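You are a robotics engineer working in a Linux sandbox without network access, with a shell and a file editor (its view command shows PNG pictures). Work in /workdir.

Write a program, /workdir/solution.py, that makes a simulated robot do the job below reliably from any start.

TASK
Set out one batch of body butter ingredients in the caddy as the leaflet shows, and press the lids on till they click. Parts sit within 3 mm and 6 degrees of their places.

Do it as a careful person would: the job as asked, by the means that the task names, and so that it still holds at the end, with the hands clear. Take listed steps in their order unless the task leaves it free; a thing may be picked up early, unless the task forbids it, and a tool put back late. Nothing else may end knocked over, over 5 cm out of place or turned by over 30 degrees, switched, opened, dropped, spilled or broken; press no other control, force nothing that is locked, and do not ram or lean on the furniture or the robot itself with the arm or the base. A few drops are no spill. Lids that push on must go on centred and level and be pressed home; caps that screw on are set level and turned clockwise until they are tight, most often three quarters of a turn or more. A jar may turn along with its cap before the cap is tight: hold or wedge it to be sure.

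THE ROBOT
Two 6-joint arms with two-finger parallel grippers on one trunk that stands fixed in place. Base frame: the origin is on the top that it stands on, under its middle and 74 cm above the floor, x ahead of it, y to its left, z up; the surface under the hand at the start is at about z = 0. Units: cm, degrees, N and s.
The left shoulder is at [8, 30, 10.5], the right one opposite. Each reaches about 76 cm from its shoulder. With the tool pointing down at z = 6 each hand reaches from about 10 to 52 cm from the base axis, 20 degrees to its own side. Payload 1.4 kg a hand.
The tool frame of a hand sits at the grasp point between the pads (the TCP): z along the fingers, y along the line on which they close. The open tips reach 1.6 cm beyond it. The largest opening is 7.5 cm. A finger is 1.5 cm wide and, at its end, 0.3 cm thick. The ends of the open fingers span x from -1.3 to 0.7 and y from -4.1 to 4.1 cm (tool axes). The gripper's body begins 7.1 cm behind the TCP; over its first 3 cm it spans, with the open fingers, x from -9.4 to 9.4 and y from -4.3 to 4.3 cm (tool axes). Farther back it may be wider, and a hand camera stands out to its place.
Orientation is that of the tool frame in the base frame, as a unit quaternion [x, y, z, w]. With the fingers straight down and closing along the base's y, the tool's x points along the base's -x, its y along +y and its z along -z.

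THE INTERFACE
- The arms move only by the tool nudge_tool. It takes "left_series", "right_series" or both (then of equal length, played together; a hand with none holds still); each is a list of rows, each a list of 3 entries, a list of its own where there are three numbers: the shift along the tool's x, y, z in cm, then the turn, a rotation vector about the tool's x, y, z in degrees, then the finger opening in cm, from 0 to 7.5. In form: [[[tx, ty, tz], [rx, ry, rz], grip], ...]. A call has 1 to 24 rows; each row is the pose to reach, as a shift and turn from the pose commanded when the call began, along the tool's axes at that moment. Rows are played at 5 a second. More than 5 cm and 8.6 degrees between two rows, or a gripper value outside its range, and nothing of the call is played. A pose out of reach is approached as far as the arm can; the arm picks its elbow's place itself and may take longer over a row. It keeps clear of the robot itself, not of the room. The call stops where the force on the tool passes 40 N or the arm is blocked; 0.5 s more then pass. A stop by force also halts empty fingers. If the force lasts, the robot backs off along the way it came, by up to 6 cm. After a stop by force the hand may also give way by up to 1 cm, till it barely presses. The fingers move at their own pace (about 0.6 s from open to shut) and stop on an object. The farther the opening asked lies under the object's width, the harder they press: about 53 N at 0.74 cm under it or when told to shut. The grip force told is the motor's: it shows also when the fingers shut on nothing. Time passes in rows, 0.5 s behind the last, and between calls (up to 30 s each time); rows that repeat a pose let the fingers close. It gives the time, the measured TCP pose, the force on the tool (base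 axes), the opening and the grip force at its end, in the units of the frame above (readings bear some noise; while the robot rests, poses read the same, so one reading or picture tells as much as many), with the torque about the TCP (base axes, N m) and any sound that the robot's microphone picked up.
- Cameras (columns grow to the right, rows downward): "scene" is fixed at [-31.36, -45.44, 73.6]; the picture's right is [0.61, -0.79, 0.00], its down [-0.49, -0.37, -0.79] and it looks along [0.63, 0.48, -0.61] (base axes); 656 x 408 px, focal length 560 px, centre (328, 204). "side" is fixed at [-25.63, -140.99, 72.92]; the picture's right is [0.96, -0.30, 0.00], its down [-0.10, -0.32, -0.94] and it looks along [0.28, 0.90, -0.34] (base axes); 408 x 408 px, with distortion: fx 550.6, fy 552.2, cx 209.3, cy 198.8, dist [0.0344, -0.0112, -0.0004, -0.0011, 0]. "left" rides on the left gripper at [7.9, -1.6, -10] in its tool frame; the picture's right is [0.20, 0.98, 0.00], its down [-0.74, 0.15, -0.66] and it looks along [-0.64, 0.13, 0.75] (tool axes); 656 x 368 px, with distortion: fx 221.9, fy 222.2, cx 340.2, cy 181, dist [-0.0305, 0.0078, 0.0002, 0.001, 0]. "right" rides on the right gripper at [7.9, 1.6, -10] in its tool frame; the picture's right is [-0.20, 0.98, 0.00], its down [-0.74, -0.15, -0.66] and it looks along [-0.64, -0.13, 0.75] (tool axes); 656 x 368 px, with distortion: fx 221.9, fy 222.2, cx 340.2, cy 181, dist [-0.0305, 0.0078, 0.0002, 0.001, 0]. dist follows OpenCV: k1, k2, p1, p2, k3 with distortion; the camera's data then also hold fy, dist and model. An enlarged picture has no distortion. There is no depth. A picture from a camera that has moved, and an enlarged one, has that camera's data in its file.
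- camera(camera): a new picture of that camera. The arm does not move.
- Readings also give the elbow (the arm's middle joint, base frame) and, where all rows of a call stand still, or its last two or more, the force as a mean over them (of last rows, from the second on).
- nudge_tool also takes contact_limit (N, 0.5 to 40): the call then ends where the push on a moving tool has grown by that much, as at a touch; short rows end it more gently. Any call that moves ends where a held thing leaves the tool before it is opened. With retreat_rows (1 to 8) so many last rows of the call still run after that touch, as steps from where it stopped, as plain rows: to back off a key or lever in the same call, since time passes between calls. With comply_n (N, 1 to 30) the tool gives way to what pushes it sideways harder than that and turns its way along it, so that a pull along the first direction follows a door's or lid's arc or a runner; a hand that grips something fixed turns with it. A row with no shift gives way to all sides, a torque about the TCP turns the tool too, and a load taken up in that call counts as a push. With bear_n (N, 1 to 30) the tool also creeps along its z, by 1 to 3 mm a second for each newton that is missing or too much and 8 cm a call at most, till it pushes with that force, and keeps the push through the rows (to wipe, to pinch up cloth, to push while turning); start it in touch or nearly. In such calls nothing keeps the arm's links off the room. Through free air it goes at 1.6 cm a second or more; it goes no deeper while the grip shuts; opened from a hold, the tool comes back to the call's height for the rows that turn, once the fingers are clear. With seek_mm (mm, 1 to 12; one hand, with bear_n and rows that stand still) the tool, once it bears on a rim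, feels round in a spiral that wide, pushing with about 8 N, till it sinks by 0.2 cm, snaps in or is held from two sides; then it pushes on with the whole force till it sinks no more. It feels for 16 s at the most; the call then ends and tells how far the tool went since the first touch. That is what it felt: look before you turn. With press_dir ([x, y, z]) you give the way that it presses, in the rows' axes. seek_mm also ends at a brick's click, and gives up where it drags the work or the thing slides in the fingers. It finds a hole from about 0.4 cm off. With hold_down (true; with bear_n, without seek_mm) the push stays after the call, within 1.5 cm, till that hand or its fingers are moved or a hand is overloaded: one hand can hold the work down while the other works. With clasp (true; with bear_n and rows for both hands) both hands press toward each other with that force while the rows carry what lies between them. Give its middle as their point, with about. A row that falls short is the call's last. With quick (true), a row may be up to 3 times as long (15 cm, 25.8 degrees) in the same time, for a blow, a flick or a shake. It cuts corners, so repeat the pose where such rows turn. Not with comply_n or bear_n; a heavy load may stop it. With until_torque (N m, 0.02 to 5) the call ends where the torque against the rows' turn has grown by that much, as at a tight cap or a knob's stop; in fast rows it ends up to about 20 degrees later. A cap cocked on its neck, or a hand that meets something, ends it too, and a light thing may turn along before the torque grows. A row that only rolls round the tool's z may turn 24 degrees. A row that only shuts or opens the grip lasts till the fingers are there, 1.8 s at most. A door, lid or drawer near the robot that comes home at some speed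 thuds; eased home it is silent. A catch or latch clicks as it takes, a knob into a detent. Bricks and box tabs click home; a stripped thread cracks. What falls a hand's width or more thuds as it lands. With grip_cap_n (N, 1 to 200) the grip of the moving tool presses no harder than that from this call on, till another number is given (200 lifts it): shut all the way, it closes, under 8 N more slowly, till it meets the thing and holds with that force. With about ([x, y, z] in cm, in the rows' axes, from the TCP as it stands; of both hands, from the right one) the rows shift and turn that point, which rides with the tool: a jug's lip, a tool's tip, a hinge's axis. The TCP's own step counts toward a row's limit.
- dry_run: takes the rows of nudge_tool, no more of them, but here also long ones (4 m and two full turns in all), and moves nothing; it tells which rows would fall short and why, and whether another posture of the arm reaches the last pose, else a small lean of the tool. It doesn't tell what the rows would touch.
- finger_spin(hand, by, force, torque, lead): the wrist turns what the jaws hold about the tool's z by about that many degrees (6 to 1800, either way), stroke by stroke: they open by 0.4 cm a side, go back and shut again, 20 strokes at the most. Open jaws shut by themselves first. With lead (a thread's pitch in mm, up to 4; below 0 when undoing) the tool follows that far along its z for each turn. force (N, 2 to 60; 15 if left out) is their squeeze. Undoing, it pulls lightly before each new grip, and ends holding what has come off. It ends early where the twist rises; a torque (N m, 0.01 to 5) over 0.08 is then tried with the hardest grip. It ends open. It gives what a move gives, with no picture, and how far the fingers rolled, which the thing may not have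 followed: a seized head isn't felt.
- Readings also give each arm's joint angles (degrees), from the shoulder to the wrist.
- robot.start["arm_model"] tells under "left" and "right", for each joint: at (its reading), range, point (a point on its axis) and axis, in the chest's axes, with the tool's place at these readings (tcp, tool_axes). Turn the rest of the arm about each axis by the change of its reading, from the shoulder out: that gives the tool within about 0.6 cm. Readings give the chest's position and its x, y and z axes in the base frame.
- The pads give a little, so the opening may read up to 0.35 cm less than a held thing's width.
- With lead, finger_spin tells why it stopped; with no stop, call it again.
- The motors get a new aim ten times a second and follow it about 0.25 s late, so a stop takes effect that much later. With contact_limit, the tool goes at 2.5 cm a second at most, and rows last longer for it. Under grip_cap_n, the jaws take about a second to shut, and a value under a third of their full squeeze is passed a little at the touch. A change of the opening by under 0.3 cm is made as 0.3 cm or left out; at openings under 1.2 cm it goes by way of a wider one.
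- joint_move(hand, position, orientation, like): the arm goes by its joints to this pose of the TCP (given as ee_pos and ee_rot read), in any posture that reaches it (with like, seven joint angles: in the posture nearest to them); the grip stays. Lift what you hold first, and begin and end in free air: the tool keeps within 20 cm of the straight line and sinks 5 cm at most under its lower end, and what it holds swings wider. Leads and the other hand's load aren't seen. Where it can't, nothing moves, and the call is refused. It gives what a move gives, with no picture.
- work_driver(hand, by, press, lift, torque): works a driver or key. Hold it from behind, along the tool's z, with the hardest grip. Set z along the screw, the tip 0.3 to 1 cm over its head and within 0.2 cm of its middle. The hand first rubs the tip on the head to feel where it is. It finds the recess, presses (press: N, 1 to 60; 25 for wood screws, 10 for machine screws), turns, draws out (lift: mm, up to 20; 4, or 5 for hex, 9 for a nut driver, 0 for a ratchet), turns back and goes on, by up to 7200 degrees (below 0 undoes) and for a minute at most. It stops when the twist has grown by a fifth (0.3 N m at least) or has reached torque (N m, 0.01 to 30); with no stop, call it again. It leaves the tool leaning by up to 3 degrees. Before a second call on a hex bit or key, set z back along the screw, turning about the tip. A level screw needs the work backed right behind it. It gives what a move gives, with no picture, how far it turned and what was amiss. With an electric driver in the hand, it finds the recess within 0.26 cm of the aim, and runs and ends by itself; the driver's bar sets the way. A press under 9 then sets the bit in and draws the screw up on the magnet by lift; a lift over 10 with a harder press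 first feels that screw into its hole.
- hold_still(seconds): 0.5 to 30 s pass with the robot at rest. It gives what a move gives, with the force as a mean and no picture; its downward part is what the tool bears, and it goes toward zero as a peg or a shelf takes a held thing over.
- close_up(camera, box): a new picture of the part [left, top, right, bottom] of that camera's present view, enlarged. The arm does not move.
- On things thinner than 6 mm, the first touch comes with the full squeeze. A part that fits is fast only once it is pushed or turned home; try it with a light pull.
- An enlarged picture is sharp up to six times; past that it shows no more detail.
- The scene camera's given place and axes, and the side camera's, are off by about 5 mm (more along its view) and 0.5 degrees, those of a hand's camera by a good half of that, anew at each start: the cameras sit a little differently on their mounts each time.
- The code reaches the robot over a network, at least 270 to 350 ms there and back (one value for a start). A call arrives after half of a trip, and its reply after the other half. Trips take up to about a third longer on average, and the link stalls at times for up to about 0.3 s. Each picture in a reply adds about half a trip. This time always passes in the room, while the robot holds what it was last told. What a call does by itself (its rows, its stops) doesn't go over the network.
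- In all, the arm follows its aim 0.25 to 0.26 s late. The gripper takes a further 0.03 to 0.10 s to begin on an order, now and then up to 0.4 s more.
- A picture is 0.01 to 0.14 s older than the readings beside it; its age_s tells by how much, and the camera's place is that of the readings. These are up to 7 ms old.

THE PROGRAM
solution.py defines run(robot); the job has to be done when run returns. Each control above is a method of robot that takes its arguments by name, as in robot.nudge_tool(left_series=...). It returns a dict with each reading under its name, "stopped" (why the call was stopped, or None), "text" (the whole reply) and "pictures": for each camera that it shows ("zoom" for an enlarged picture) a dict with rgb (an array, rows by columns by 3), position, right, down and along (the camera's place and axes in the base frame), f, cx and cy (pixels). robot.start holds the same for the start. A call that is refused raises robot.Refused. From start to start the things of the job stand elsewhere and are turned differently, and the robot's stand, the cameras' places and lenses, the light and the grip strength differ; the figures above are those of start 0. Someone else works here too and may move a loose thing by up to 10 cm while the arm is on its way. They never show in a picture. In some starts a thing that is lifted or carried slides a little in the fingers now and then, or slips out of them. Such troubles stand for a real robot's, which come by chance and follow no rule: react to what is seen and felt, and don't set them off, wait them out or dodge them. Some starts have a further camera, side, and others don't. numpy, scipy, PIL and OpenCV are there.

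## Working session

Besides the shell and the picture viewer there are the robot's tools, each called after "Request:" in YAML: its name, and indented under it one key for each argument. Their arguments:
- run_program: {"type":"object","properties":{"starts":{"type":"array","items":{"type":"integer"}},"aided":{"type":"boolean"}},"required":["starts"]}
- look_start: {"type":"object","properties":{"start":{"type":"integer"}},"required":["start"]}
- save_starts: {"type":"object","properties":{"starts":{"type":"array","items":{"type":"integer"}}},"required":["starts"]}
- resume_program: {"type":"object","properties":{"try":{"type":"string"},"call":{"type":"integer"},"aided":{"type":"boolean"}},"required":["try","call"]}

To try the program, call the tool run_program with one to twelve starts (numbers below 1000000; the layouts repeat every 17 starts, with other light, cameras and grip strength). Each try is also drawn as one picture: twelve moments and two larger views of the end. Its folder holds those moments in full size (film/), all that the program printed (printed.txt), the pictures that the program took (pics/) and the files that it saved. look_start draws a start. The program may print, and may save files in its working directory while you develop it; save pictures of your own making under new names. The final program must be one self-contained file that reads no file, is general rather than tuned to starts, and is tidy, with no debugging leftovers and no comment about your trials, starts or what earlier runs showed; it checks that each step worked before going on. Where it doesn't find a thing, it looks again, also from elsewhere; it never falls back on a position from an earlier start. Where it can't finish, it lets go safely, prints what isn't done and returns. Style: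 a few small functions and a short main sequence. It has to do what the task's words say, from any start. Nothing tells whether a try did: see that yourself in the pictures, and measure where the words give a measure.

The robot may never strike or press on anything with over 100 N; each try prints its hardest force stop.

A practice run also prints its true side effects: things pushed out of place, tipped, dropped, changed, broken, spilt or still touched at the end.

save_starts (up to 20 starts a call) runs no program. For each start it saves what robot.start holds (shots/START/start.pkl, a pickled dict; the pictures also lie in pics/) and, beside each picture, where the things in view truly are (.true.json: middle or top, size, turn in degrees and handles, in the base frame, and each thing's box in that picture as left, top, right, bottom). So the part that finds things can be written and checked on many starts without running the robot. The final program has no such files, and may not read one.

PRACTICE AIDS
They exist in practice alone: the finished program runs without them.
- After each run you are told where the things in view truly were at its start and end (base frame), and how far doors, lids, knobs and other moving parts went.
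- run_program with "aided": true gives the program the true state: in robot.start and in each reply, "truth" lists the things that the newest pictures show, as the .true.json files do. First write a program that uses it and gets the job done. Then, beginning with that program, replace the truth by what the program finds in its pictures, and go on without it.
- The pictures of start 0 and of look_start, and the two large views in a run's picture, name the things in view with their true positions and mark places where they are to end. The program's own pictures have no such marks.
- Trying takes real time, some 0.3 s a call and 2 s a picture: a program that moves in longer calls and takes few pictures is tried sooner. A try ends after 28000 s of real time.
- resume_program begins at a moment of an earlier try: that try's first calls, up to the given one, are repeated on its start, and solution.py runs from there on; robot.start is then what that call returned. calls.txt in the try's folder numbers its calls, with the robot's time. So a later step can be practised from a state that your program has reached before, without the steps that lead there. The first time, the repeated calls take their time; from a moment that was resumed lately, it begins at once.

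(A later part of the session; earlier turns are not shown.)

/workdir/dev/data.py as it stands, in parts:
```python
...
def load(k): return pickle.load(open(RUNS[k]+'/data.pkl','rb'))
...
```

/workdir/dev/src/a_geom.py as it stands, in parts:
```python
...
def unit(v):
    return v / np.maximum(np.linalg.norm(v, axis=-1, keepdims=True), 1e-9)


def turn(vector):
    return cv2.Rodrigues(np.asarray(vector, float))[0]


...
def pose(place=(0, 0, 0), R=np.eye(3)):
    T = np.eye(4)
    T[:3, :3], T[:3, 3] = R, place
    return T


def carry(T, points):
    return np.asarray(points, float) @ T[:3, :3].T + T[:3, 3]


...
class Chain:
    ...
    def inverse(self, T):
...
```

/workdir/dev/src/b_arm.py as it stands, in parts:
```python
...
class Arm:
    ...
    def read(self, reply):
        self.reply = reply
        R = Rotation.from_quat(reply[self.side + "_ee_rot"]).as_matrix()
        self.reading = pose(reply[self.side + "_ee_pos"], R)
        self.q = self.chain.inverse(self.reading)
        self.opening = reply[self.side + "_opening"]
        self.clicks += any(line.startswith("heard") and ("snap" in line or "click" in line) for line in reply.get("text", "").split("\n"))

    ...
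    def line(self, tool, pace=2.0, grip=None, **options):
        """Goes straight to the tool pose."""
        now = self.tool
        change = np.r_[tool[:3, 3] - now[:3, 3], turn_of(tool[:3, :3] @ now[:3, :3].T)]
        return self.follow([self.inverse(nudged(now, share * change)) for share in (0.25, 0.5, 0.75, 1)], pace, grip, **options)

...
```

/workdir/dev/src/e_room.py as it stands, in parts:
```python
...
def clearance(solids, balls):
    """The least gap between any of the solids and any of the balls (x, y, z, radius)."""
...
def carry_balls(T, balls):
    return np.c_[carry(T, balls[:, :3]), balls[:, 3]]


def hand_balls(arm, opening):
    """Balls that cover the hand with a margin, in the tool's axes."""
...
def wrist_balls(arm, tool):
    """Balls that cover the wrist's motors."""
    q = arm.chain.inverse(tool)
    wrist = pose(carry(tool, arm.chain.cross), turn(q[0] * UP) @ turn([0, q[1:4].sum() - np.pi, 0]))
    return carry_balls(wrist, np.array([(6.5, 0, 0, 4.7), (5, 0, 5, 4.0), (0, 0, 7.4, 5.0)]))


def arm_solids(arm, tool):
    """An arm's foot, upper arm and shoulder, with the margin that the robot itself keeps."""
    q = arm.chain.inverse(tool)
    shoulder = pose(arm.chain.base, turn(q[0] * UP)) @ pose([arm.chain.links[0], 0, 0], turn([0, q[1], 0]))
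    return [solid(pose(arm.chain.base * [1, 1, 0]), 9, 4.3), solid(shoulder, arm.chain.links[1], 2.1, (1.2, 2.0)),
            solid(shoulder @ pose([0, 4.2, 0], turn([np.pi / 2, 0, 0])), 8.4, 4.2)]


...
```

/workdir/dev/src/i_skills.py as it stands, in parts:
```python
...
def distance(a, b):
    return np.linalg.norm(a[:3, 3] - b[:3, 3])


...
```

```bash
cd /workdir/dev; cat > dfit2.py <<'E'
from dfit import *
def frames(T):
    q=A.chain.inverse(T)
    l1=pose(A.chain.base,turn(q[0]*UP));sh=l1@pose([A.chain.links[0],0,0],turn([0,q[1],0]))
    wr=pose(carry(T,A.chain.cross),turn(q[0]*UP)@turn([0,q[1:4].sum()-np.pi,0]))
    return l1,sh,wr
own=[d for d in D if d[3] and d[2]!='free']
if __name__=='__main__':
    rows=[]
    for T,op,why,_ in own:
        b=carry_balls(T,hand_balls(A,op));S=arm_solids(A,T);g=[clearance(x[None],b) for x in S];k=int(np.argmin(g))
        bi=int(np.argmin([clearance(S[k][None],x[None]) for x in b]))
        l1,sh,wr=frames(T);Ti=np.linalg.inv(T)
        rows.append((g[k],k,bi,op,*carry(Ti,sh[:3,3]),*np.degrees(A.chain.inverse(T)),T[2,3]))
    R=np.array(rows);R=R[np.argsort(-R[:,0])]
    print(R[:60:3]);print(R[-30::3])
    # shoulder point in tool frame, 3 projections
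    im=np.full((600,1800,3),255,np.uint8)
    for r in R:
        if r[1]!=2:continue
        c=cv2.applyColorMap(np.uint8([[np.clip((r[0]+2)*42,0,255)]]),cv2.COLORMAP_JET)[0,0].tolist()
        for j,(a,b) in enumerate(((0,1),(0,2),(1,2))):
            cv2.circle(im,(int(j*600+300+r[4+a]*14),int(300+(r[4+b]+(6 if b==2 else 0))*14)),3,c,-1)
    for p in hand_balls(A,5.2):
        for j,(a,b) in enumerate(((0,1),(0,2),(1,2))):cv2.circle(im,(int(j*600+300+p[a]*14),int(300+(p[b]+(6 if b==2 else 0))*14)),int(p[3]*14),(0,0,0))
    cv2.imwrite('/workdir/v/a.png',im)
E
python dfit2.py
```

```text
[[  4.52   1.    70.     3.5    7.11 -12.32  -1.19 -86.75  14.92 126.75  72.52 103.48 -34.25   3.53]
 [  3.95   2.    55.     3.5    4.88  12.79  -7.61 100.82  -6.53 140.75  58.61  66.07  39.33   3.76]
 [  3.79   2.    55.     6.8    4.59  12.95  -9.67 118.09 -19.96 144.86  50.72  76.32  49.03   3.29]
 [  3.74   1.    70.     3.5    5.57 -11.71  -3.41  37.45  -0.58 133.7   68.56 104.53 -36.71   4.61]
 [  3.65   2.    62.     6.8   -4.5  -12.45 -12.58 -55.02 -32.7  155.33  45.13 109.39 -83.85   3.31]
 [  3.6    2.    27.     6.8    0.71 -14.1   -7.45  87.44 -22.99 142.08  58.75  71.28 -82.05   3.57]
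 [  3.51   2.    55.     6.8    7.52  10.49  -6.09 110.72 -11.89 138.45  60.03  84.42  37.61   3.42]
 [  3.45   1.    70.     5.2   11.1    7.14  -2.08  68.46  22.4  128.42  69.8   78.53  14.77   1.39]
 [  3.4    2.    62.     3.5   -1.95 -13.99  -9.71 -67.57  -3.78 146.45  56.91 125.32 -59.85   4.06]
 [  3.36   2.    27.     6.8   -3.12 -14.83  -6.94 -68.73  -8.35 141.27  60.47 109.32 -71.86   3.52]
 [  3.3    2.    70.     6.8    4.99 -12.52  -8.67 -67.23 -16.12 143.53  53.1   85.5  -55.4    1.5 ]
 [  3.3    2.    64.     3.5   -3.1   13.62  -6.67 -48.97 -20.18 142.53  63.12  68.97  68.27   6.03]
 [  3.28   2.    62.     3.5   -4.   -12.27  -4.89  48.63 -24.84 141.53  67.03  88.07 -89.98   4.69]
 [  3.26   2.    62.     3.5    0.62 -12.78  -7.97  41.19 -18.04 145.49  56.97  93.21 -66.53   1.89]
 [  3.24   2.    27.     5.2    4.79 -13.15  -6.81  32.91  10.62 138.13  63.86 122.72 -31.87   3.67]
 [  3.17   2.    58.     3.5   -6.15  12.99  -6.03  70.18 -20.66 142.64  63.29  97.14 103.51   2.89]
 [  3.08   2.    55.     3.5    5.22  10.55  -7.17 -57.54 -25.45 143.13  58.54  89.04  46.98   4.15]
 [  3.05   1.    70.     5.2   11.34   4.9    0.96  62.69  20.44 122.82  76.8   83.33  10.11   3.74]
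 [  2.97   2.    55.     6.8    5.1    9.86 -10.89  57.27 -27.84 150.68  48.3   89.28  45.75   1.42]
 [  2.93   2.    62.     3.5   -4.61 -12.52  -5.57  43.68 -19.54 142.36  66.05 102.94 -79.22   4.9 ]]
[[ -1.36   1.    70.     6.8    6.6    1.97  -3.58  24.8  -46.29 140.11  71.9   93.11  13.78   8.72]
 [ -1.43   2.    70.     5.2   10.32   4.19 -10.74 -46.09 -35.01 147.58  47.24  88.6   15.35   4.27]
 [ -1.47   2.    70.     3.5    8.99   3.7   -6.88 -58.42  -8.77 143.1   60.16  81.44   9.38   1.86]
 [ -1.49   2.    70.     3.5    7.84   3.54  -6.54  30.75 -26.12 144.22  62.22  85.25  12.35   4.08]
 [ -1.55   2.    70.     5.2   10.4    4.09  -9.56  16.46 -25.64 145.57  50.72  89.8   15.34   2.88]
 [ -1.65   2.    70.     5.2   11.22   3.8  -11.16 -39.72 -24.69 146.66  45.94 103.71  18.43   2.37]
 [ -1.69   2.    70.     5.2    9.91   4.55 -11.42   0.52 -35.55 149.02  45.93 104.12  22.66   3.88]
 [ -1.72   2.    70.     6.8   11.53   3.31  -8.84  -0.23 -17.22 142.72  52.09  93.13  13.25   2.15]
 [ -1.79   2.    70.     5.2   11.13   2.7   -7.79 100.02 -29.01 141.71  55.8   99.59  15.31   5.31]
 [ -1.94   2.    70.     3.5   10.45   3.58  -8.23 -46.66 -28.98 143.35  54.82  82.91   9.61   4.74]]
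```

View /workdir/v/a.png

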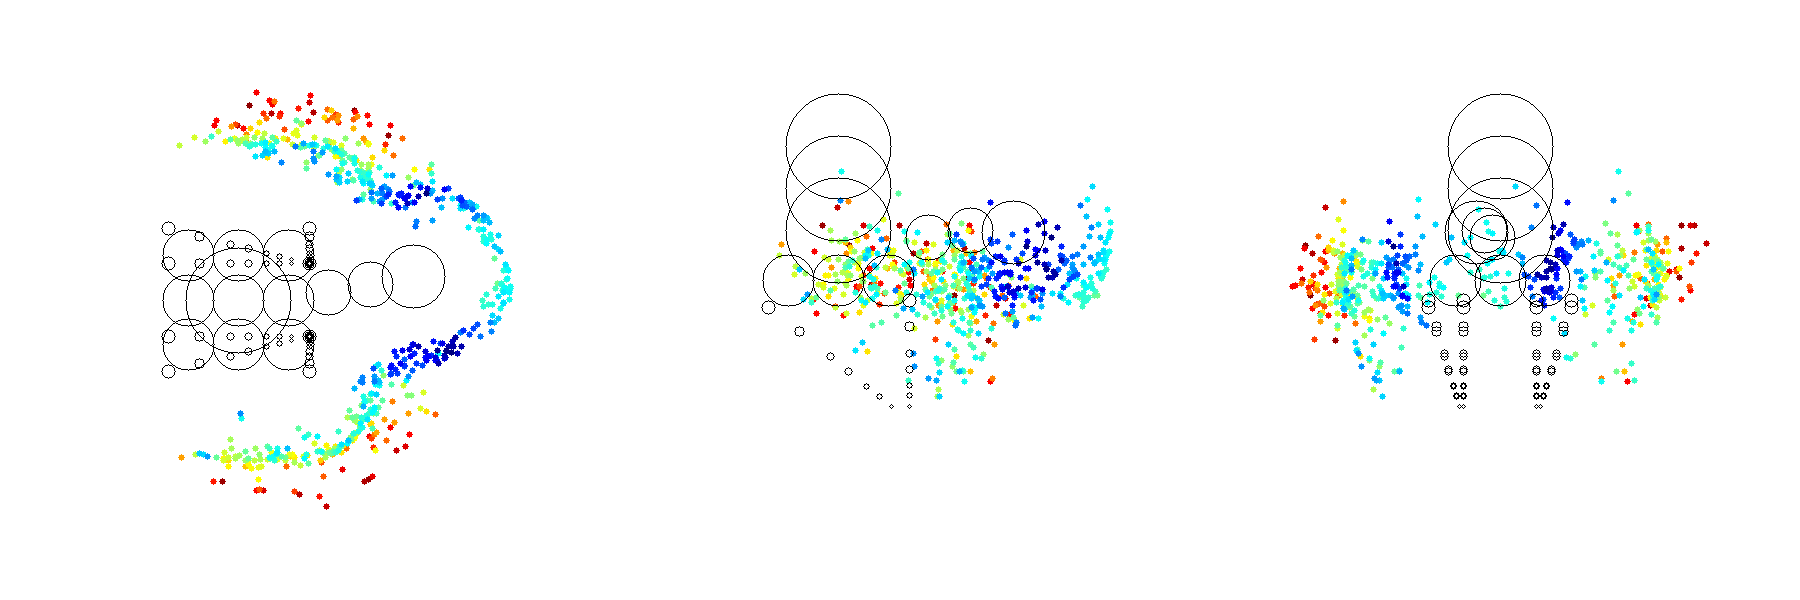

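```bash
cd /workdir/dev; cat > dfit3.py <<'E'
from dfit2 import *
rows=[]
for T,op,why,_ in own:
    l1,sh,wr=frames(T);S=arm_solids(A,T)
    o=[]
    for opp in (op,7.5):
        b=carry_balls(T,hand_balls(A,opp));o.append(min(clearance(x[None],b) for x in S))
    w=wrist_balls(A,T);o.append(min(clearance(x[None],w) for x in S))
    rows.append((*o,op,*carry(np.linalg.inv(T),sh[:3,3]),*np.degrees(A.chain.inverse(T)),T[2,3]))
R=np.array(rows)
side=np.abs(R[:,5])>9
for op in (3.5,5.2,6.8):
    m=side&(R[:,3]==op);print(op,m.sum(),np.percentile(R[m,0],[10,50,90]),np.percentile(R[m,1],[10,50,90]))
X=R[side];print(np.corrcoef(np.c_[X[:,1],X[:,2:],np.abs(X[:,11]-90),np.abs(X[:,12])].T)[0])
print(X[np.argsort(-X[:,1])][:20])
# shortfall quantisation
import re
F=[]
for f in sorted(glob.glob('/workdir/runs/017*/data.pkl')):
    m,qB,L=pickle.load(open(f,'rb'))
    for i,(way,op,t) in enumerate(L):
        r=re.findall(r'row (\d+): ([^;]*); short by ([\d.]+) cm and ([\d.]+)',t)
        if r and r[0][0]=='8':F.append((distance(way[-1],way[-2]),float(r[0][2]),float(r[0][3])))
F=np.array(F);print(F[:30].T)
for L in (5,6,7,8):print(L,np.unique(np.round(F[np.abs(F[:,0]-L)<.01,1],1),return_counts=True))
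E
python dfit3.py
```

```text
3.5 116 [0.64 1.74 3.29] [-0.25  0.62  2.42]
5.2 119 [0.46 1.31 3.12] [-0.25  0.57  2.18]
6.8 111 [0.03 0.99 3.36] [-0.15  0.94  3.15]
[ 1.    0.19  0.12  0.2  -0.09 -0.09  0.12  0.25 -0.22 -0.31  0.03 -0.05 -0.23  0.1  -0.05]
[[  4.52   4.52  14.92   3.5    7.11 -12.32  -1.19 -86.75  14.92 126.75  72.52 103.48 -34.25   3.53]
 [  3.93   3.93   8.48   6.8   -5.55  13.   -11.3   63.4  -30.18 152.07  49.28  68.14  85.57   4.47]
 [  3.68   3.68  15.2    6.8    9.57 -11.19  -1.18  78.21  14.54 125.05  71.8  103.77 -26.47   3.63]
 [  3.91   3.66  13.8    6.8    6.31 -11.76  -3.11 -69.12  -5.03 132.56  67.43  87.22 -50.05   4.  ]
 [  3.65   3.65   7.38   6.8   -4.5  -12.45 -12.58 -55.02 -32.7  155.33  45.13 109.39 -83.85   3.31]
 [  3.6    3.6   13.82   6.8    7.57 -12.18  -4.24 -81.54  11.59 132.49  65.58 107.99 -31.87   2.34]
 [  3.79   3.56  10.71   6.8    4.59  12.95  -9.67 118.09 -19.96 144.86  50.72  76.32  49.03   3.29]
 [  3.43   3.43  14.86   5.2    8.87 -11.95  -2.26 -85.89  23.52 127.07  70.56 109.68 -25.25   2.04]
 [  3.56   3.37   9.02   6.8   -2.57  13.62 -11.32 -24.59  -7.51 150.4   50.38  57.74  68.23   2.36]
 [  3.37   3.37  12.48   3.5    6.43 -12.43  -6.88 -77.74   6.88 138.3   59.78 112.35 -34.84   1.76]
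 [  3.64   3.34  10.84   6.8    1.92  14.77 -10.06 100.38  -0.51 144.41  51.37  62.73  54.65   1.5 ]
 [  3.3    3.3   11.09   6.8    4.99 -12.52  -8.67 -67.23 -16.12 143.53  53.1   85.5  -55.4    1.5 ]
 [  3.51   3.29  12.44   6.8    7.52  10.49  -6.09 110.72 -11.89 138.45  60.03  84.42  37.61   3.42]
 [  3.6    3.26  11.49   6.8    0.71 -14.1   -7.45  87.44 -22.99 142.08  58.75  71.28 -82.05   3.57]
 [  4.     3.16   9.66   3.5   -3.64 -13.88  -9.87  52.9  -16.99 148.37  52.17 105.91 -78.88   1.94]
 [  3.47   3.15  11.57   6.8    5.21  12.62  -8.16  84.77 -15.43 141.79  56.2  110.78  64.41   2.  ]
 [  3.3    3.11  12.83   6.8    7.79   9.59  -4.95  74.18 -11.63 136.87  63.33  84.27  33.85   4.23]
 [  3.36   3.03  11.71   6.8   -3.12 -14.83  -6.94 -68.73  -8.35 141.27  60.47 109.32 -71.86   3.52]
 [  3.76   2.99   9.6    5.2   -0.04  13.91 -11.34 -31.59  -1.84 148.54  51.1   51.64  55.89   3.15]
 [  3.3    2.97  10.7    6.8   -2.18 -14.24  -8.25 -72.28 -22.7  144.9   55.4   91.93 -80.02   2.99]]
[[11.  12.  10.   9.   9.   8.   8.   9.   8.   7.  10.   7.  10.  11.   9.   9.  10.   9.  14.   9.   7.   8.   8.   6.  12.  10.   9.  13.   7.  11. ]
 [ 9.7  8.4  7.5  1.6  3.1  6.   6.8  3.7  1.7  6.8  7.1  1.6  7.3  5.7  3.8  6.6  4.   6.2 14.1  1.9  2.3  1.9  3.1  0.7  7.   7.3  3.   9.5  2.4  8.3]
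 [ 0.   0.   0.   0.   0.   0.   0.   0.   0.   0.   0.   0.   0.   0.   0.   0.   0.   0.   1.   0.   0.   0.   0.   0.   0.   0.   0.   0.   0.   0. ]]
5 (array([0.6, 0.7, 0.8, 0.9, 1. , 1.1, 1.2, 1.5, 3.7, 3.8, 4.9, 5.2]), array([1, 1, 1, 1, 1, 2, 1, 1, 1, 1, 1, 1]))
6 (array([0.5, 0.6, 0.7, 0.8, 0.9, 1. , 1.1, 1.2, 1.3, 1.4, 1.5, 1.6, 1.7, 1.8, 1.9, 2. , 2.1, 2.2, 2.3, 2.4, 2.5, 2.6, 2.7, 2.8, 2.9, 3. , 3.1, 3.2, 3.4, 3.5, 3.6, 3.7, 3.8, 4. , 4.3, 4.4, 4.6, 4.8, 5.1, 5.2, 5.3, 5.5,
       5.6, 5.7, 6. , 6.1]), array([2, 5, 1, 4, 5, 5, 5, 1, 5, 7, 8, 4, 4, 3, 4, 8, 6, 5, 4, 1, 1, 3, 3, 2, 3, 3, 3, 3, 2, 2, 2, 1, 1, 1, 1, 1, 1, 1, 1, 1, 2, 1, 1, 1, 1, 1]))
7 (array([0.4, 0.6, 0.7, 0.8, 0.9, 1. , 1.1, 1.2, 1.3, 1.4, 1.5, 1.6, 1.7, 1.8, 1.9, 2. , 2.1, 2.2, 2.3, 2.4, 2.5, 2.6, 2.7, 2.8, 2.9, 3. , 3.1, 3.2, 3.3, 3.4, 3.5, 3.6, 3.7, 3.8, 3.9, 4. , 4.1, 4.2, 4.4, 4.5, 4.7, 4.8,
       4.9, 5. , 5.2, 5.3, 5.4, 5.5, 5.6, 5.7, 5.8, 5.9, 6.1, 6.2, 6.3, 6.4, 6.7, 6.8, 7. , 7.2]), array([ 2,  1,  3,  1,  1,  1,  1,  4,  7,  6,  3, 15,  3,  9,  9,  6,  4,  3,  8, 10,  9,  6, 11, 10, 10,  2,  4,  4,  3, 17,  7,  8,  3,  7,  8,  2,  6,  2,  4,  1,  4,  1,  2,  2,  1,  1,  1,  2,  1,  4,  2,  2,  2,
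        2,  1,  2,  2,  1,  1,  1]))
8 (array([0.5, 0.6, 0.7, 0.8, 0.9, 1. , 1.2, 1.3, 1.4, 1.5, 1.6, 1.7, 1.8, 1.9, 2. , 2.1, 2.2, 2.3, 2.4, 2.5, 2.6, 2.7, 2.8, 2.9, 3. , 3.1, 3.2, 3.3, 3.4, 3.5, 3.6, 3.7, 3.8, 3.9, 4. , 4.1, 4.2, 4.3, 4.4, 4.5, 4.6, 4.7,
       4.8, 4.9, 5. , 5.1, 5.2, 5.3, 5.4, 5.5, 5.6, 5.7, 5.8, 5.9, 6. , 6.1, 6.2, 6.3, 6.4, 6.5, 6.7, 6.8, 7. , 7.1, 7.2, 7.3, 7.4, 7.5, 7.7, 7.8, 8.1, 8.2, 8.3]), array([ 1,  2,  1,  1,  2,  1,  4,  2,  1,  5,  1,  6,  7,  8,  6,  2,  6,  6,  8,  4,  7,  6,  7,  7,  6, 12,  5, 14, 11, 11, 13,  6, 13, 10,  6, 13,  4,  8, 10, 17,  6,  3,  6,  7,  6,  5,  6,  6,  3,  1,  2,  3,  1,
        1,  4,  1,  4,  5,  2,  1,  3,  1,  2,  2,  1,  2,  2,  1,  1,  1,  2,  1,  1]))
```

```bash
cd /workdir/dev; cat > dfit4.py <<'E'
from dfit2 import *
N=len(own);F=[frames(d[0]) for d in own];Ts=np.array([d[0] for d in own]);ops=np.array([d[1] for d in own])
L1=np.array([np.linalg.inv(f[0])@T for f,T in zip(F,Ts)]);SH=np.array([np.linalg.inv(f[1])@T for f,T in zip(F,Ts)])
fing=np.array([hand_balls(A,o)[:56] for o in ops])
def tr(M,B): return np.einsum('nij,nbj->nbi',M[:,:3,:3],B[...,:3])+M[:,None,:3,3]
def prism(P,z0,z1,r,half=(0,0),c=(0,0)):
    s=np.linalg.norm(np.maximum(np.abs(P[...,:2]-c)-half,0),axis=-1)-r;u=np.maximum(z0-P[...,2],P[...,2]-z1)
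    return np.hypot(np.maximum(s,0),np.maximum(u,0))+np.minimum(np.maximum(s,u),0)
def hand(x):
    bx,by,br,bz,cx,cy,cz,cr,kr,fr=x[:10]
    B=[(xx,yy,bz,br) for xx in (-4.4-bx,-4.4,-4.4+bx) for yy in (-by,0,by)]+[(-4.4,0,z,3.8) for z in (-11,-14,-17)]
    B+=[(2,cy/3,-10.5,kr),(5,cy*2/3,-11,kr),(cx,cy,cz,cr)]
    f=fing.copy();f[...,3]+=fr
    return np.concatenate([f,np.broadcast_to(np.array(B),(N,len(B),4))],1)
def gaps(x):
    B=hand(x);r=B[...,3]
    ur,ua,ub,uc,sr,sw,fr,fh,ur2,ua2,ub2,uz,l1r,l1x=x[10:]
    P=tr(SH,B);Q=tr(L1,B)
    g=[prism(P,0,26.4,ur,(ua,ub),(uc,0)),prism(P[...,[0,2,1]],-sw,sw,sr),prism(Q,-10.5,fh,fr)]
    return np.array([(a-r).min(1) for a in g]),np.array([(a-r).argmin(1) for a in g])
x0=np.array([3.6,3.2,1.9,-7.4,8.2,-1.6,-10.8,2.3,1.7,0, 2.1,1.2,2.0,0,4.2,4.2,4.3,-1.5,0,0,0,0,0,0])
for fs in (1,.4,.2):
    r=least_squares(lambda x:np.r_[gaps(x)[0].min(0),(x-x0)*.1],x0 if fs==1 else r.x,loss='cauchy',f_scale=fs)
    print(r.x,np.percentile(r.fun[:N],[1,5,10,25,50,75,90]))
g,b=gaps(r.x);k=g.argmin(0);bb=b[k,np.arange(N)]
import collections;G=collections.defaultdict(list)
for i in range(N):G[k[i],'finger' if bb[i]<56 else 'body' if bb[i]<65 else 'cyl' if bb[i]<68 else 'bracket' if bb[i]<70 else 'cam'].append(g[k[i],i])
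for kk in sorted(G):print(kk,len(G[kk]),np.percentile(G[kk],[0,10,25,50,75,90,100]))
E
python dfit4.py
```

```text
Still running in the background as job /tmp/bash_jobs.1000/e2f7077b2bd5 (pid 5083).
```

```bash
J=/tmp/bash_jobs.1000/e2f7077b2bd5; cat $J/rc $J/stdout $J/stderr 2>/dev/null; ps aux | grep dfit4 | head -3
```

```text
0
[  3.62   3.39   1.85  -7.57   3.56  -0.93 -15.02   3.8    3.77  -0.46  -3.8    7.75   7.86   6.55   2.46   0.74   3.75  -1.5    0.     0.     0.     0.     0.     0.  ] [-0. -0. -0. -0. -0. -0. -0.]
[  3.6    3.2    1.9   -7.4    6.46  -1.64 -15.47   3.8    3.76  -0.51  -3.8    4.52  10.91   9.82   2.38   1.35   3.79  -1.5    0.     0.     0.     0.     0.     0.  ] [-0. -0. -0. -0. -0. -0. -0.]
[  3.6    3.2    1.9   -7.4    7.59  -1.72 -15.77   3.8    3.77  -0.51  -3.8    4.92  11.99   9.41   2.37   1.39   3.79  -1.5    0.     0.     0.     0.     0.     0.  ] [-0. -0. -0. -0. -0. -0. -0.]
(np.int64(0), 'bracket') 1 [0.02 0.02 0.02 0.02 0.02 0.02 0.02]
(np.int64(0), 'cam') 830 [-0.   -0.   -0.   -0.   -0.   -0.    0.04]
(np.int64(0), 'cyl') 225 [-0.   -0.   -0.   -0.   -0.   -0.    0.16]
(np.int64(1), 'bracket') 4 [-0.01 -0.01 -0.01 -0.   -0.   -0.    0.  ]
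(np.int64(2), 'finger') 1 [-0. -0. -0. -0. -0. -0. -0.]
agent     5222  0.0  0.0   4320  2612 ?        S    21:03   0:00 grep dfit4
```

```bash
cd /workdir/dev; python - <<'E'
s=open('dfit4.py').read()
s=s.replace("ur,ua,ub,uc,sr,sw,fr,fh,ur2,ua2,ub2,uz,l1r,l1x=x[10:]","ur,ua,ub,uc,sr,sw,fr,fh=x[10:]").replace(",-1.5,0,0,0,0,0,0])",",-1.5])")
s=s.replace("loss='cauchy',f_scale=fs)","loss='cauchy',f_scale=fs,max_nfev=25,bounds=(np.where((x0>0)&(x0<2.5),0,x0-2.5),x0+2.5))").replace("(x-x0)*.1","(x-x0)*.3")
open('dfit4.py','w').write(s)
E
time timeout 280 python dfit4.py
```

```text
[  4.22   5.7    0.    -8.97   5.7   -1.55 -13.3    0.99   0.34  -1.39   1.93   3.7    0.84   2.5    5.65   3.84   5.31  -1.5 ] [-1.28 -0.87 -0.7  -0.35 -0.    0.36  1.18]
[  4.06   5.7    0.    -8.96   5.71  -1.62 -13.3    1.22   0.56  -1.32   1.66   3.7    0.83   2.5    5.67   3.69   5.15  -1.5 ] [-1.21 -0.79 -0.62 -0.29  0.04  0.39  1.4 ]
[  4.03   5.7    0.02  -8.94   5.85  -1.67 -13.3    1.22   0.62  -1.3    1.46   3.7    1.02   2.5    5.65   3.68   5.11  -1.5 ] [-1.19 -0.74 -0.57 -0.27  0.05  0.42  1.47]
(np.int64(0), 'body') 154 [-1.26 -0.54 -0.25  0.26  1.03  1.76  3.02]
(np.int64(0), 'bracket') 54 [-0.78 -0.63 -0.38 -0.05  0.37  1.07  2.76]
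(np.int64(0), 'cam') 509 [-1.05 -0.53 -0.24  0.05  0.4   1.36  3.71]
(np.int64(0), 'cyl') 10 [-2.29 -1.99 -1.32 -0.28  0.32  0.93  1.46]
(np.int64(0), 'finger') 39 [-0.66 -0.62 -0.36  0.08  0.82  1.75  2.67]
(np.int64(1), 'body') 211 [-1.67 -0.73 -0.35 -0.01  0.31  1.11  2.1 ]
(np.int64(1), 'bracket') 43 [-0.58 -0.33 -0.13  0.04  0.22  0.52  2.49]
(np.int64(1), 'cam') 15 [-0.29 -0.19 -0.07 -0.02  0.1   0.24  0.95]
(np.int64(1), 'finger') 22 [-0.56 -0.37 -0.08  0.06  0.27  0.56  1.43]
(np.int64(2), 'finger') 4 [-0.04 -0.04 -0.04  0.03  0.62  1.55  2.17]
real	0m38.560s
user	0m35.513s
sys	0m2.989s
```

```bash
cd /workdir/dev; cat /workdir/runs/017_start153/solution.py | tail -30; cat > dfit5.py <<'E'
from dfit2 import *
import re
for f in sorted(glob.glob('/workdir/runs/017*/data.pkl')):
    m,qB,L=pickle.load(open(f,'rb'));print(m['left']['point'][:2])
rows=[]
for i,(way,op,t) in enumerate(L):
    r=re.findall(r'row (\d+): ([^;]*); short by ([\d.]+) cm and ([\d.]+)',t)
    if i%3<2 and r and 'meet' in r[0][1] and r[0][0]=='8':
        s=float(r[0][2]);d=unit(way[-2][:3,3]-way[-1][:3,3]);T=pose(d*s)@way[-1]
        g=lambda T:clearance(np.array(arm_solids(A,T)),carry_balls(T,hand_balls(A,op)))
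        rows.append((g(T),g(way[-2]),g(way[-1]),distance(way[-1],way[-2]),s,op,*np.degrees(A.chain.inverse(T)),*np.degrees(A.chain.inverse(way[-1])-A.chain.inverse(way[-2]))))
R=np.array(rows);R=R[np.argsort(-R[:,0])];print(R[:25]);print(R[100:110])
E
python dfit5.py
```

```text
import sys; sys.path.insert(0,'/workdir/dev')
from core import *
def run(robot):
    A,B=Arm(robot,'left'),Arm(robot,'right');B.follow([mirrored(B,PARKED)]);A.line(pose([32,30,12],DOWN))
    I=np.linalg.inv(A.chain.forward(A.q+A.lag));L=[]
    for way,op in pickle.load(open(f'/workdir/dev/dry{os.getcwd()[-3:]}.pkl','rb')):
        rows=[[(I@X)[:3,3].tolist(),np.degrees(turn_of((I@X)[:3,:3])).tolist(),float(op)] for X in way]
        try:L.append((way,op,robot.dry_run(left_series=rows)['text']))
        except robot.Refused as e:L.append((way,op,'REF '+str(e)))
    pickle.dump((robot.start['arm_model'],B.q,L),open('data.pkl','wb'))
[[6.0, 30.0, -4.09], [8.0, 29.98, 0.0]]
[[6.0, 30.0, -4.09], [8.0, 29.98, 0.0]]
[[6.0, 30.0, -4.09], [8.0, 29.98, 0.0]]
[[6.0, 30.0, -4.09], [8.0, 29.98, 0.0]]
[[  4.     3.89  -2.45   9.     9.1    3.5   52.9  -16.99 148.37  52.17 105.91 -78.88 -21.54 -23.24   9.04  19.88  -2.44  22.13]
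 [  3.99   5.54  -2.3   11.     9.1    3.5  -81.21   5.95 138.09  62.75 114.71 -40.97 -28.51  -4.84  12.74   0.92 -14.34  26.2 ]
 [  3.95   3.85  -2.3   12.    12.1    3.5  100.82  -6.53 140.75  58.61  66.07  39.33  34.68 -18.15  14.26  15.07  11.36 -34.62]
 [  3.79   3.64  -2.3   12.    12.2    6.8  118.09 -19.96 144.86  50.72  76.32  49.03  44.9   -7.46   6.08  12.48   1.06 -46.17]
 [  3.72   3.72  -2.26  10.    10.     5.2   77.24 -30.18 143.97  60.49  76.04 -89.86 -24.68 -31.16  12.18  13.65   3.66  24.98]
 [  3.65   3.55  -2.76   8.     8.1    6.8  -55.02 -32.7  155.33  45.13 109.39 -83.85 -15.31 -25.12   2.36  28.49   2.5   16.15]
 [  3.64   3.83  -2.52  12.    11.8    6.8  100.38  -0.51 144.41  51.37  62.73  54.65  29.34 -20.11  18.02  13.43  10.68 -29.58]
 [  3.6    5.54  -1.79   9.     6.6    6.8  -81.54  11.59 132.49  65.58 107.99 -31.87 -19.28  -9.32  11.31   2.52  -9.9   17.16]
 [  3.56   3.68  -2.81   9.     8.8    6.8  -24.59  -7.51 150.4   50.38  57.74  68.23  -1.66 -26.74  17.24   8.47  -0.37   1.92]
 [  3.5    3.69  -2.26   9.     8.7    3.5   30.36   1.17 134.61  69.49 105.1  -36.72 -25.2   -5.77   2.91   6.72 -11.61  22.73]
 [  3.4    3.17  -2.3   12.    12.3    3.5  -67.57  -3.78 146.45  56.91 125.32 -59.85 -40.85   6.46  -2.14  12.95 -20.58  39.33]
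 [  3.36   3.36  -2.3   12.    12.     6.8  -68.73  -8.35 141.27  60.47 109.32 -71.86 -32.85 -24.56  12.41  20.33 -10.15  32.31]
 [  3.36   3.36  -2.38   7.     7.     5.2  -42.26 -24.85 149.88  54.62 100.88 -91.42  -0.94 -22.19  10.79  11.58   0.     0.96]
 [  3.17   3.64  -2.86  10.     9.5    3.5   70.18 -20.66 142.64  63.29  97.14 103.51   7.11 -30.01  14.16  14.93   0.6   -7.15]
 [  2.93   3.93  -2.3   14.    13.     3.5   43.68 -19.54 142.36  66.05 102.94 -79.22 -56.9  -19.66   9.6   17.28 -12.91  55.97]
 [  2.81   3.43  -2.3    8.     7.1    5.2  103.7   11.62 124.2   75.05  81.3    8.59   8.17 -15.26  16.53  -0.42   4.24  -7.04]
 [  2.78   3.01  -2.3    7.     6.7    5.2   86.33   2.11 131.75  66.65  78.04  14.09   8.4  -14.06  13.15   2.36   3.04  -7.96]
 [  2.67   3.05  -2.26  10.     9.6    6.8   34.74 -13.61 150.04  53.9  121.16 -65.02 -36.93  -8.32   8.81  16.69 -12.16  38.82]
 [  2.67   3.76  -2.3   13.    11.8    6.8  -73.47 -10.29 140.71  59.68  94.67 -61.63 -38.93 -23.71  10.45  14.21  -7.31  38.28]
 [  2.67   3.08  -2.3    9.     8.2    5.2  -61.78  25.66 118.09  80.42  94.91  -8.19   4.59 -14.05  23.06  -9.37   3.19  -3.32]
 [  2.49   3.28  -2.29  11.    10.2    6.8   33.49   4.98 139.41  62.   116.96 -38.34 -11.59 -25.54  19.58  10.6   -5.55  11.18]
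 [  2.45   3.18  -2.3   10.     9.2    5.2  -67.59  -3.65 141.56  60.53 104.57 -42.19 -22.85 -19.92  13.63  10.48  -8.01  21.81]
 [  2.39   3.7   -2.3    9.     7.3    6.8   67.55  12.22 133.93  72.69  70.94  18.39  19.09 -12.37  12.87   3.34  12.34 -15.09]
 [  2.31   3.37  -2.3   10.     8.6    3.5   65.21   5.23 138.27  68.28  73.17  28.04  26.1  -10.95  12.78   2.48  14.49 -22.19]
 [  2.28   3.79  -2.3    9.     7.1    3.5  -64.46   8.19 137.14  64.39 104.82 -32.13 -14.48 -14.71  16.97   0.44  -7.39  12.74]]
[[  0.64   3.32  -2.29   9.     5.5    6.8  -47.94  -7.36 135.1   58.59  98.27 -12.94   9.36 -21.35  14.8    5.16   0.98  -9.41]
 [  0.61   3.1   -2.3    7.     4.     5.2   82.93  -1.77 134.54  59.91  80.01  -4.19   3.56 -16.16  12.98   3.78   0.79  -3.53]
 [  0.6    3.49  -2.3    8.     4.8    3.5  -67.86 -10.29 137.94  58.74  93.98 -30.76 -12.03 -16.71  13.11   4.38  -1.37  11.98]
 [  0.6    3.05  -2.24   9.     6.3    5.2  -34.19 -21.87 149.15  59.46 100.92 -68.55  -1.02 -27.69  12.44  15.45  -0.12   1.03]
 [  0.59   3.49  -2.61  14.     8.7    5.2   33.16 -18.44 143.48  64.18  99.61 -35.69   1.52 -39.42  21.42  17.75   0.24  -1.52]
 [  0.59   3.45  -2.72  11.     8.1    3.5   59.64  -6.07 141.03  71.05  66.71  38.17   7.76 -25.89  21.     7.68   3.52  -7.46]
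 [  0.55   3.26  -2.3    8.     4.3    6.8  -45.31   3.68 132.17  65.45  98.91  -6.03  -8.51 -14.77  16.45  -0.5   -3.11   8.01]
 [  0.55   3.07  -2.3   10.     7.2    3.5  -46.13  -6.13 143.8   66.06 111.49 -44.19 -31.48  -8.79   4.02  13.87 -13.85  29.74]
 [  0.54   3.27  -2.3    9.     5.2    6.8  -49.9  -12.12 147.5   58.76 107.88 -34.5  -24.48 -12.48  10.57   9.    -6.44  24.65]
 [  0.53   3.02  -2.3    7.     3.9    5.2   95.28  -2.78 133.9   62.28  85.71 -17.67  -6.79 -15.48  12.96   2.    -1.56   6.63]]
```

```bash
cd /workdir/dev; cat > dfit6.py <<'E'
from dfit2 import *
im=np.full((800,1600,3),255,np.uint8)
for T,op,why,_ in own:
    b=carry_balls(T,hand_balls(A,op));g=clearance(np.array(arm_solids(A,T)+TRUNK),b)
    c=cv2.applyColorMap(np.uint8([[np.clip((g+2)*42,0,255)]]),cv2.COLORMAP_JET)[0,0].tolist()
    p=T[:3,3]-[6,30,0]
    cv2.circle(im,(int(400-p[1]*18),int(500-p[0]*18)),4,c,-1)
    cv2.circle(im,(int(850+np.hypot(*p[:2])*30),int(700-p[2]*35)),4,c,-1)
for r in (5,10,15):cv2.circle(im,(400,500),r*18,(0,0,0));cv2.line(im,(850+r*30,0),(850+r*30,800),(0,0,0));cv2.line(im,(850,700-r*35),(1600,700-r*35),(0,0,0))
cv2.imwrite('/workdir/v/a.png',im)
E
python dfit6.py
```

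```text
(no output)
```

View /workdir/v/a.png

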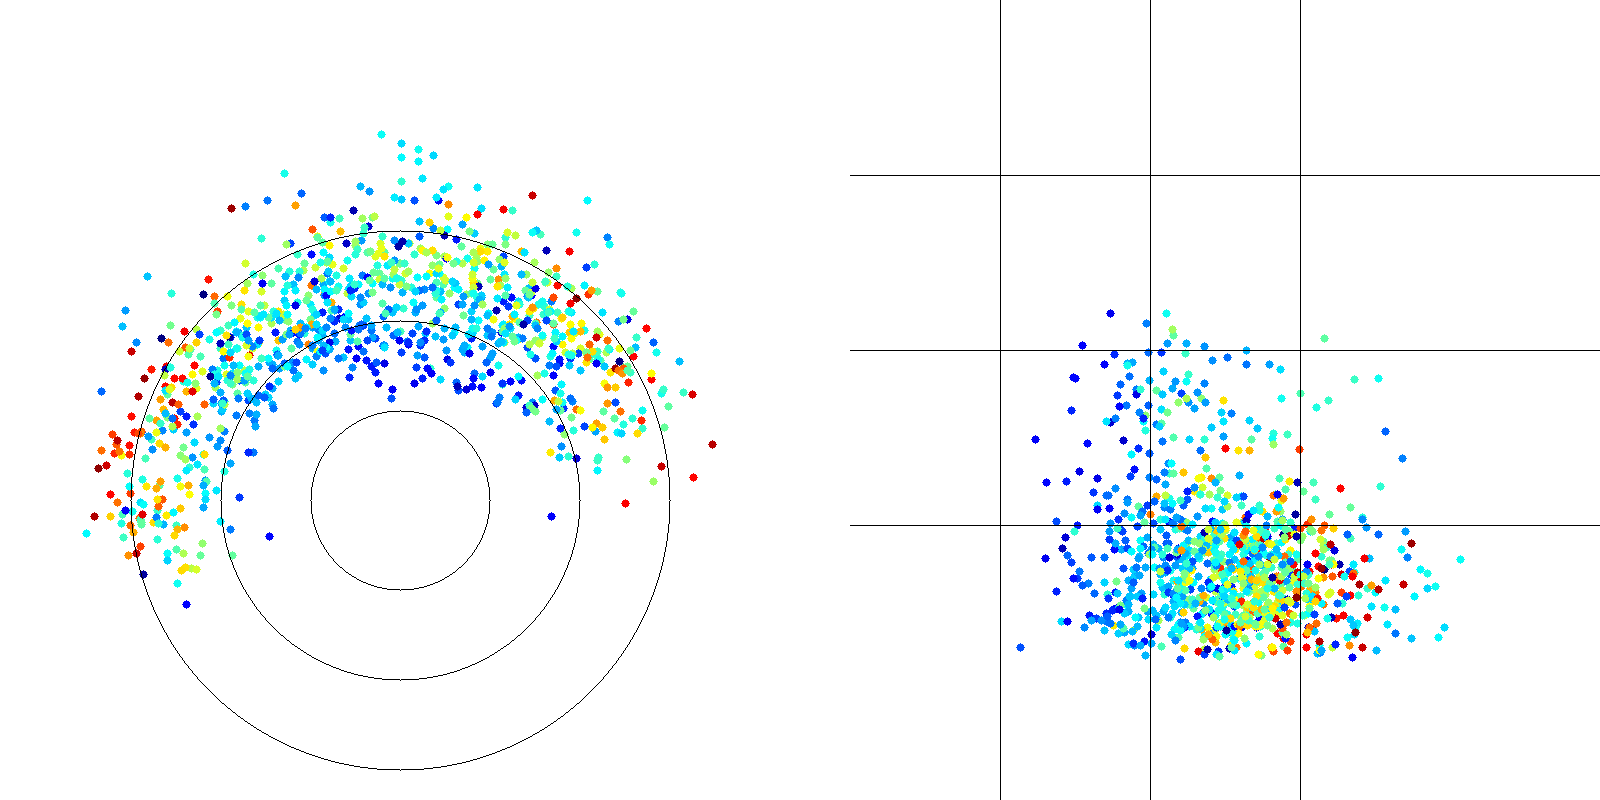

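```bash
cd /workdir/dev; cat > dfit4.py <<'E'
from dfit2 import *
own=[d for d in own if clearance(np.array(TRUNK),np.vstack([carry_balls(d[0],hand_balls(A,d[1])),wrist_balls(A,d[0])]))>2]
N=len(own);F=[frames(d[0]) for d in own];Ts=np.array([d[0] for d in own]);ops=np.array([d[1] for d in own])
BS=np.array([pose([-6,-30,0])@T for T in Ts]);SH=np.array([np.linalg.inv(f[1])@T for f,T in zip(F,Ts)])
fing=np.array([hand_balls(A,o)[:56] for o in ops])
def tr(M,B): return B[...,:3]@M[:,:3,:3].transpose(0,2,1)+M[:,None,:3,3]
def prism(P,z0,z1,r,half=(0,0),c=(0,0)):
    s=np.linalg.norm(np.maximum(np.abs(P[...,:2]-c)-half,0),axis=-1)-r;u=np.maximum(z0-P[...,2],P[...,2]-z1)
    return np.hypot(np.maximum(s,0),np.maximum(u,0))+np.minimum(np.maximum(s,u),0)
def hand(x):
    bx,by,br,bz,cx,cy,cz,cr,kr,fr=x[:10]
    B=[(xx,yy,bz,br) for xx in (-4.4-bx,-4.4,-4.4+bx) for yy in (-by,0,by)]+[(-4.4,0,z,3.8) for z in (-11,-14,-17)]
    B+=[(2,cy/3,-10.5,kr),(5,cy*2/3,-11,kr),(cx,cy,cz,cr)]
    f=fing.copy();f[...,3]+=fr
    return np.concatenate([f,np.broadcast_to(np.array(B),(N,len(B),4))],1)
def gaps(x):
    B=hand(x);r=B[...,3]
    ur,ua,ub,uc,sr,sw,fr,fh,pa,pb,ph,qa,qb,qh=x[10:]
    P=tr(SH,B);Q=tr(BS,B)
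    g=[prism(P,0,26.4,ur,(ua,ub),(uc,0)),prism(P[...,[0,2,1]],-sw,sw,sr),prism(Q,0,fh,fr),prism(Q,-5,ph,1,(pa,pb)),prism(Q,-5,qh,1,(qa,qb))]
    return np.array([(a-r).min(1) for a in g]),np.array([(a-r).argmin(1) for a in g])
x0=np.array([3.6,3.2,1.9,-7.4,8.2,-1.6,-10.8,2.3,1.7,0, 2.1,1.2,2.0,0,4.2,4.2,4.3,9,4,10,3,4,7,5.5])
w=np.r_[[3]*10,[.2]*14]
for fs in (.7,.25):
    r=least_squares(lambda x:np.r_[gaps(x)[0].min(0),(x-x0)*w*.4],x0 if fs==.7 else r.x,loss='cauchy',f_scale=fs,max_nfev=25,bounds=(np.where((x0>0)&(x0<2.5),0,x0-2.5),x0+3))
    print(r.x,np.percentile(r.fun[:N],[1,5,10,25,50,75,90,95,99]))
g,b=gaps(r.x);k=g.argmin(0);bb=b[k,np.arange(N)]
import collections;G=collections.defaultdict(list)
for i in range(N):G[int(k[i]),'finger' if bb[i]<56 else 'body' if bb[i]<65 else 'cyl' if bb[i]<68 else 'bracket' if bb[i]<70 else 'cam'].append(g[k[i],i])
for kk in sorted(G):print(kk,len(G[kk]),np.percentile(G[kk],[0,10,25,50,75,90,100]))
E
time timeout 280 python dfit4.py
```

```text
[ 3.91  5.11  0.   -7.42  6.97 -1.8  -9.88  1.47  1.43 -1.29  4.24  0.86  0.   -0.58  6.21  2.02  4.3   9.    7.   12.96  5.74  3.85  9.16  8.18] [-1.   -0.45 -0.31 -0.12 -0.01  0.08  0.33  0.48  0.86]
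[ 3.83  5.13  0.   -7.21  6.67 -1.77 -9.77  1.64  1.66 -1.3   3.77  0.9   0.09 -0.28  6.3   1.72  4.3   9.    7.   12.82  5.78  3.82  9.25  8.24] [-1.   -0.46 -0.28 -0.09 -0.    0.09  0.3   0.5   0.88]
(0, 'cam') 88 [-0.94 -0.3  -0.16  0.02  0.17  0.41  0.68]
(1, 'body') 131 [-0.92 -0.23 -0.11  0.04  0.18  0.34  0.88]
(1, 'bracket') 46 [-0.77 -0.45 -0.19 -0.    0.14  0.42  0.89]
(1, 'cam') 210 [-1.07 -0.35 -0.2   0.    0.26  0.48  1.12]
(1, 'cyl') 5 [-2.09 -1.94 -1.71 -1.7   0.53  0.6   0.64]
(1, 'finger') 59 [-0.52 -0.36 -0.24 -0.05  0.15  0.49  1.49]
(3, 'body') 32 [-1.   -1.   -1.   -0.43 -0.17  0.09  0.52]
(3, 'cyl') 2 [-1.3  -1.26 -1.2  -1.1  -1.   -0.94 -0.9 ]
(3, 'finger') 443 [-0.2  -0.05 -0.05 -0.    0.04  0.07  1.11]
(4, 'body') 3 [-0.24 -0.24 -0.23 -0.23  0.07  0.26  0.38]
(4, 'cam') 9 [-1.   -0.92 -0.64 -0.39 -0.31  0.12  0.59]
(4, 'cyl') 1 [-2.14 -2.14 -2.14 -2.14 -2.14 -2.14 -2.14]
(4, 'finger') 28 [-0.2  -0.12 -0.04  0.06  0.1   0.22  1.09]
real	0m22.399s
user	0m20.196s
sys	0m2.191s
```

```bash
cd /workdir/dev; python - <<'E'
s=open('dfit4.py').read()
s=s.replace("s=np.linalg.norm(np.maximum(np.abs(P[...,:2]-c)-half,0),axis=-1)-r;","e=np.abs(P[...,:2]-c)-half;s=np.linalg.norm(np.maximum(e,0),axis=-1)+np.minimum(e.max(-1),0)-r;").replace("f[...,3]+=fr","f[...,3]+=0*fr")
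open('dfit4.py','w').write(s)
E
time timeout 280 python dfit4.py
```

```text
[  3.75   4.87   1.99  -6.21   8.07  -1.99 -11.29   2.39   2.66  -0.     2.28   1.22   0.77   0.13   4.63   1.7    3.86   9.     2.57   9.98   1.47   2.57   9.19   6.72] [-1.18 -0.77 -0.62 -0.28  0.01  0.28  0.56  0.79  1.26]
[  3.86   5.14   1.73  -6.47   7.95  -1.99 -10.4    2.36   2.68   0.     2.31   1.12   0.88  -0.08   4.61   1.7    3.46   9.     3.36  10.24   0.82   2.56   9.19   6.92] [-1.21 -0.79 -0.62 -0.28 -0.01  0.24  0.55  0.83  1.38]
(0, 'cam') 304 [-1.22 -0.62 -0.35 -0.01  0.23  0.52  1.53]
(1, 'body') 219 [-0.81 -0.39 -0.17 -0.    0.21  0.36  1.14]
(1, 'bracket') 45 [-0.83 -0.46 -0.18 -0.    0.21  0.34  1.13]
(1, 'cam') 126 [-1.08 -0.45 -0.21  0.01  0.22  0.44  0.77]
(1, 'cyl') 1 [-0.02 -0.02 -0.02 -0.02 -0.02 -0.02 -0.02]
(1, 'finger') 49 [-0.65 -0.39 -0.28 -0.03  0.26  0.77  1.12]
(3, 'body') 1 [-0.5 -0.5 -0.5 -0.5 -0.5 -0.5 -0.5]
(3, 'finger') 25 [-1.46 -0.62 -0.5  -0.02  0.15  0.38  1.38]
(4, 'body') 91 [-1.69 -0.63 -0.29  0.    0.32  0.68  2.03]
(4, 'cam') 1 [-0.02 -0.02 -0.02 -0.02 -0.02 -0.02 -0.02]
(4, 'finger') 195 [-1.76 -0.97 -0.52 -0.02  0.43  0.87  1.95]
real	0m31.704s
user	0m29.353s
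sys	0m2.318s
```

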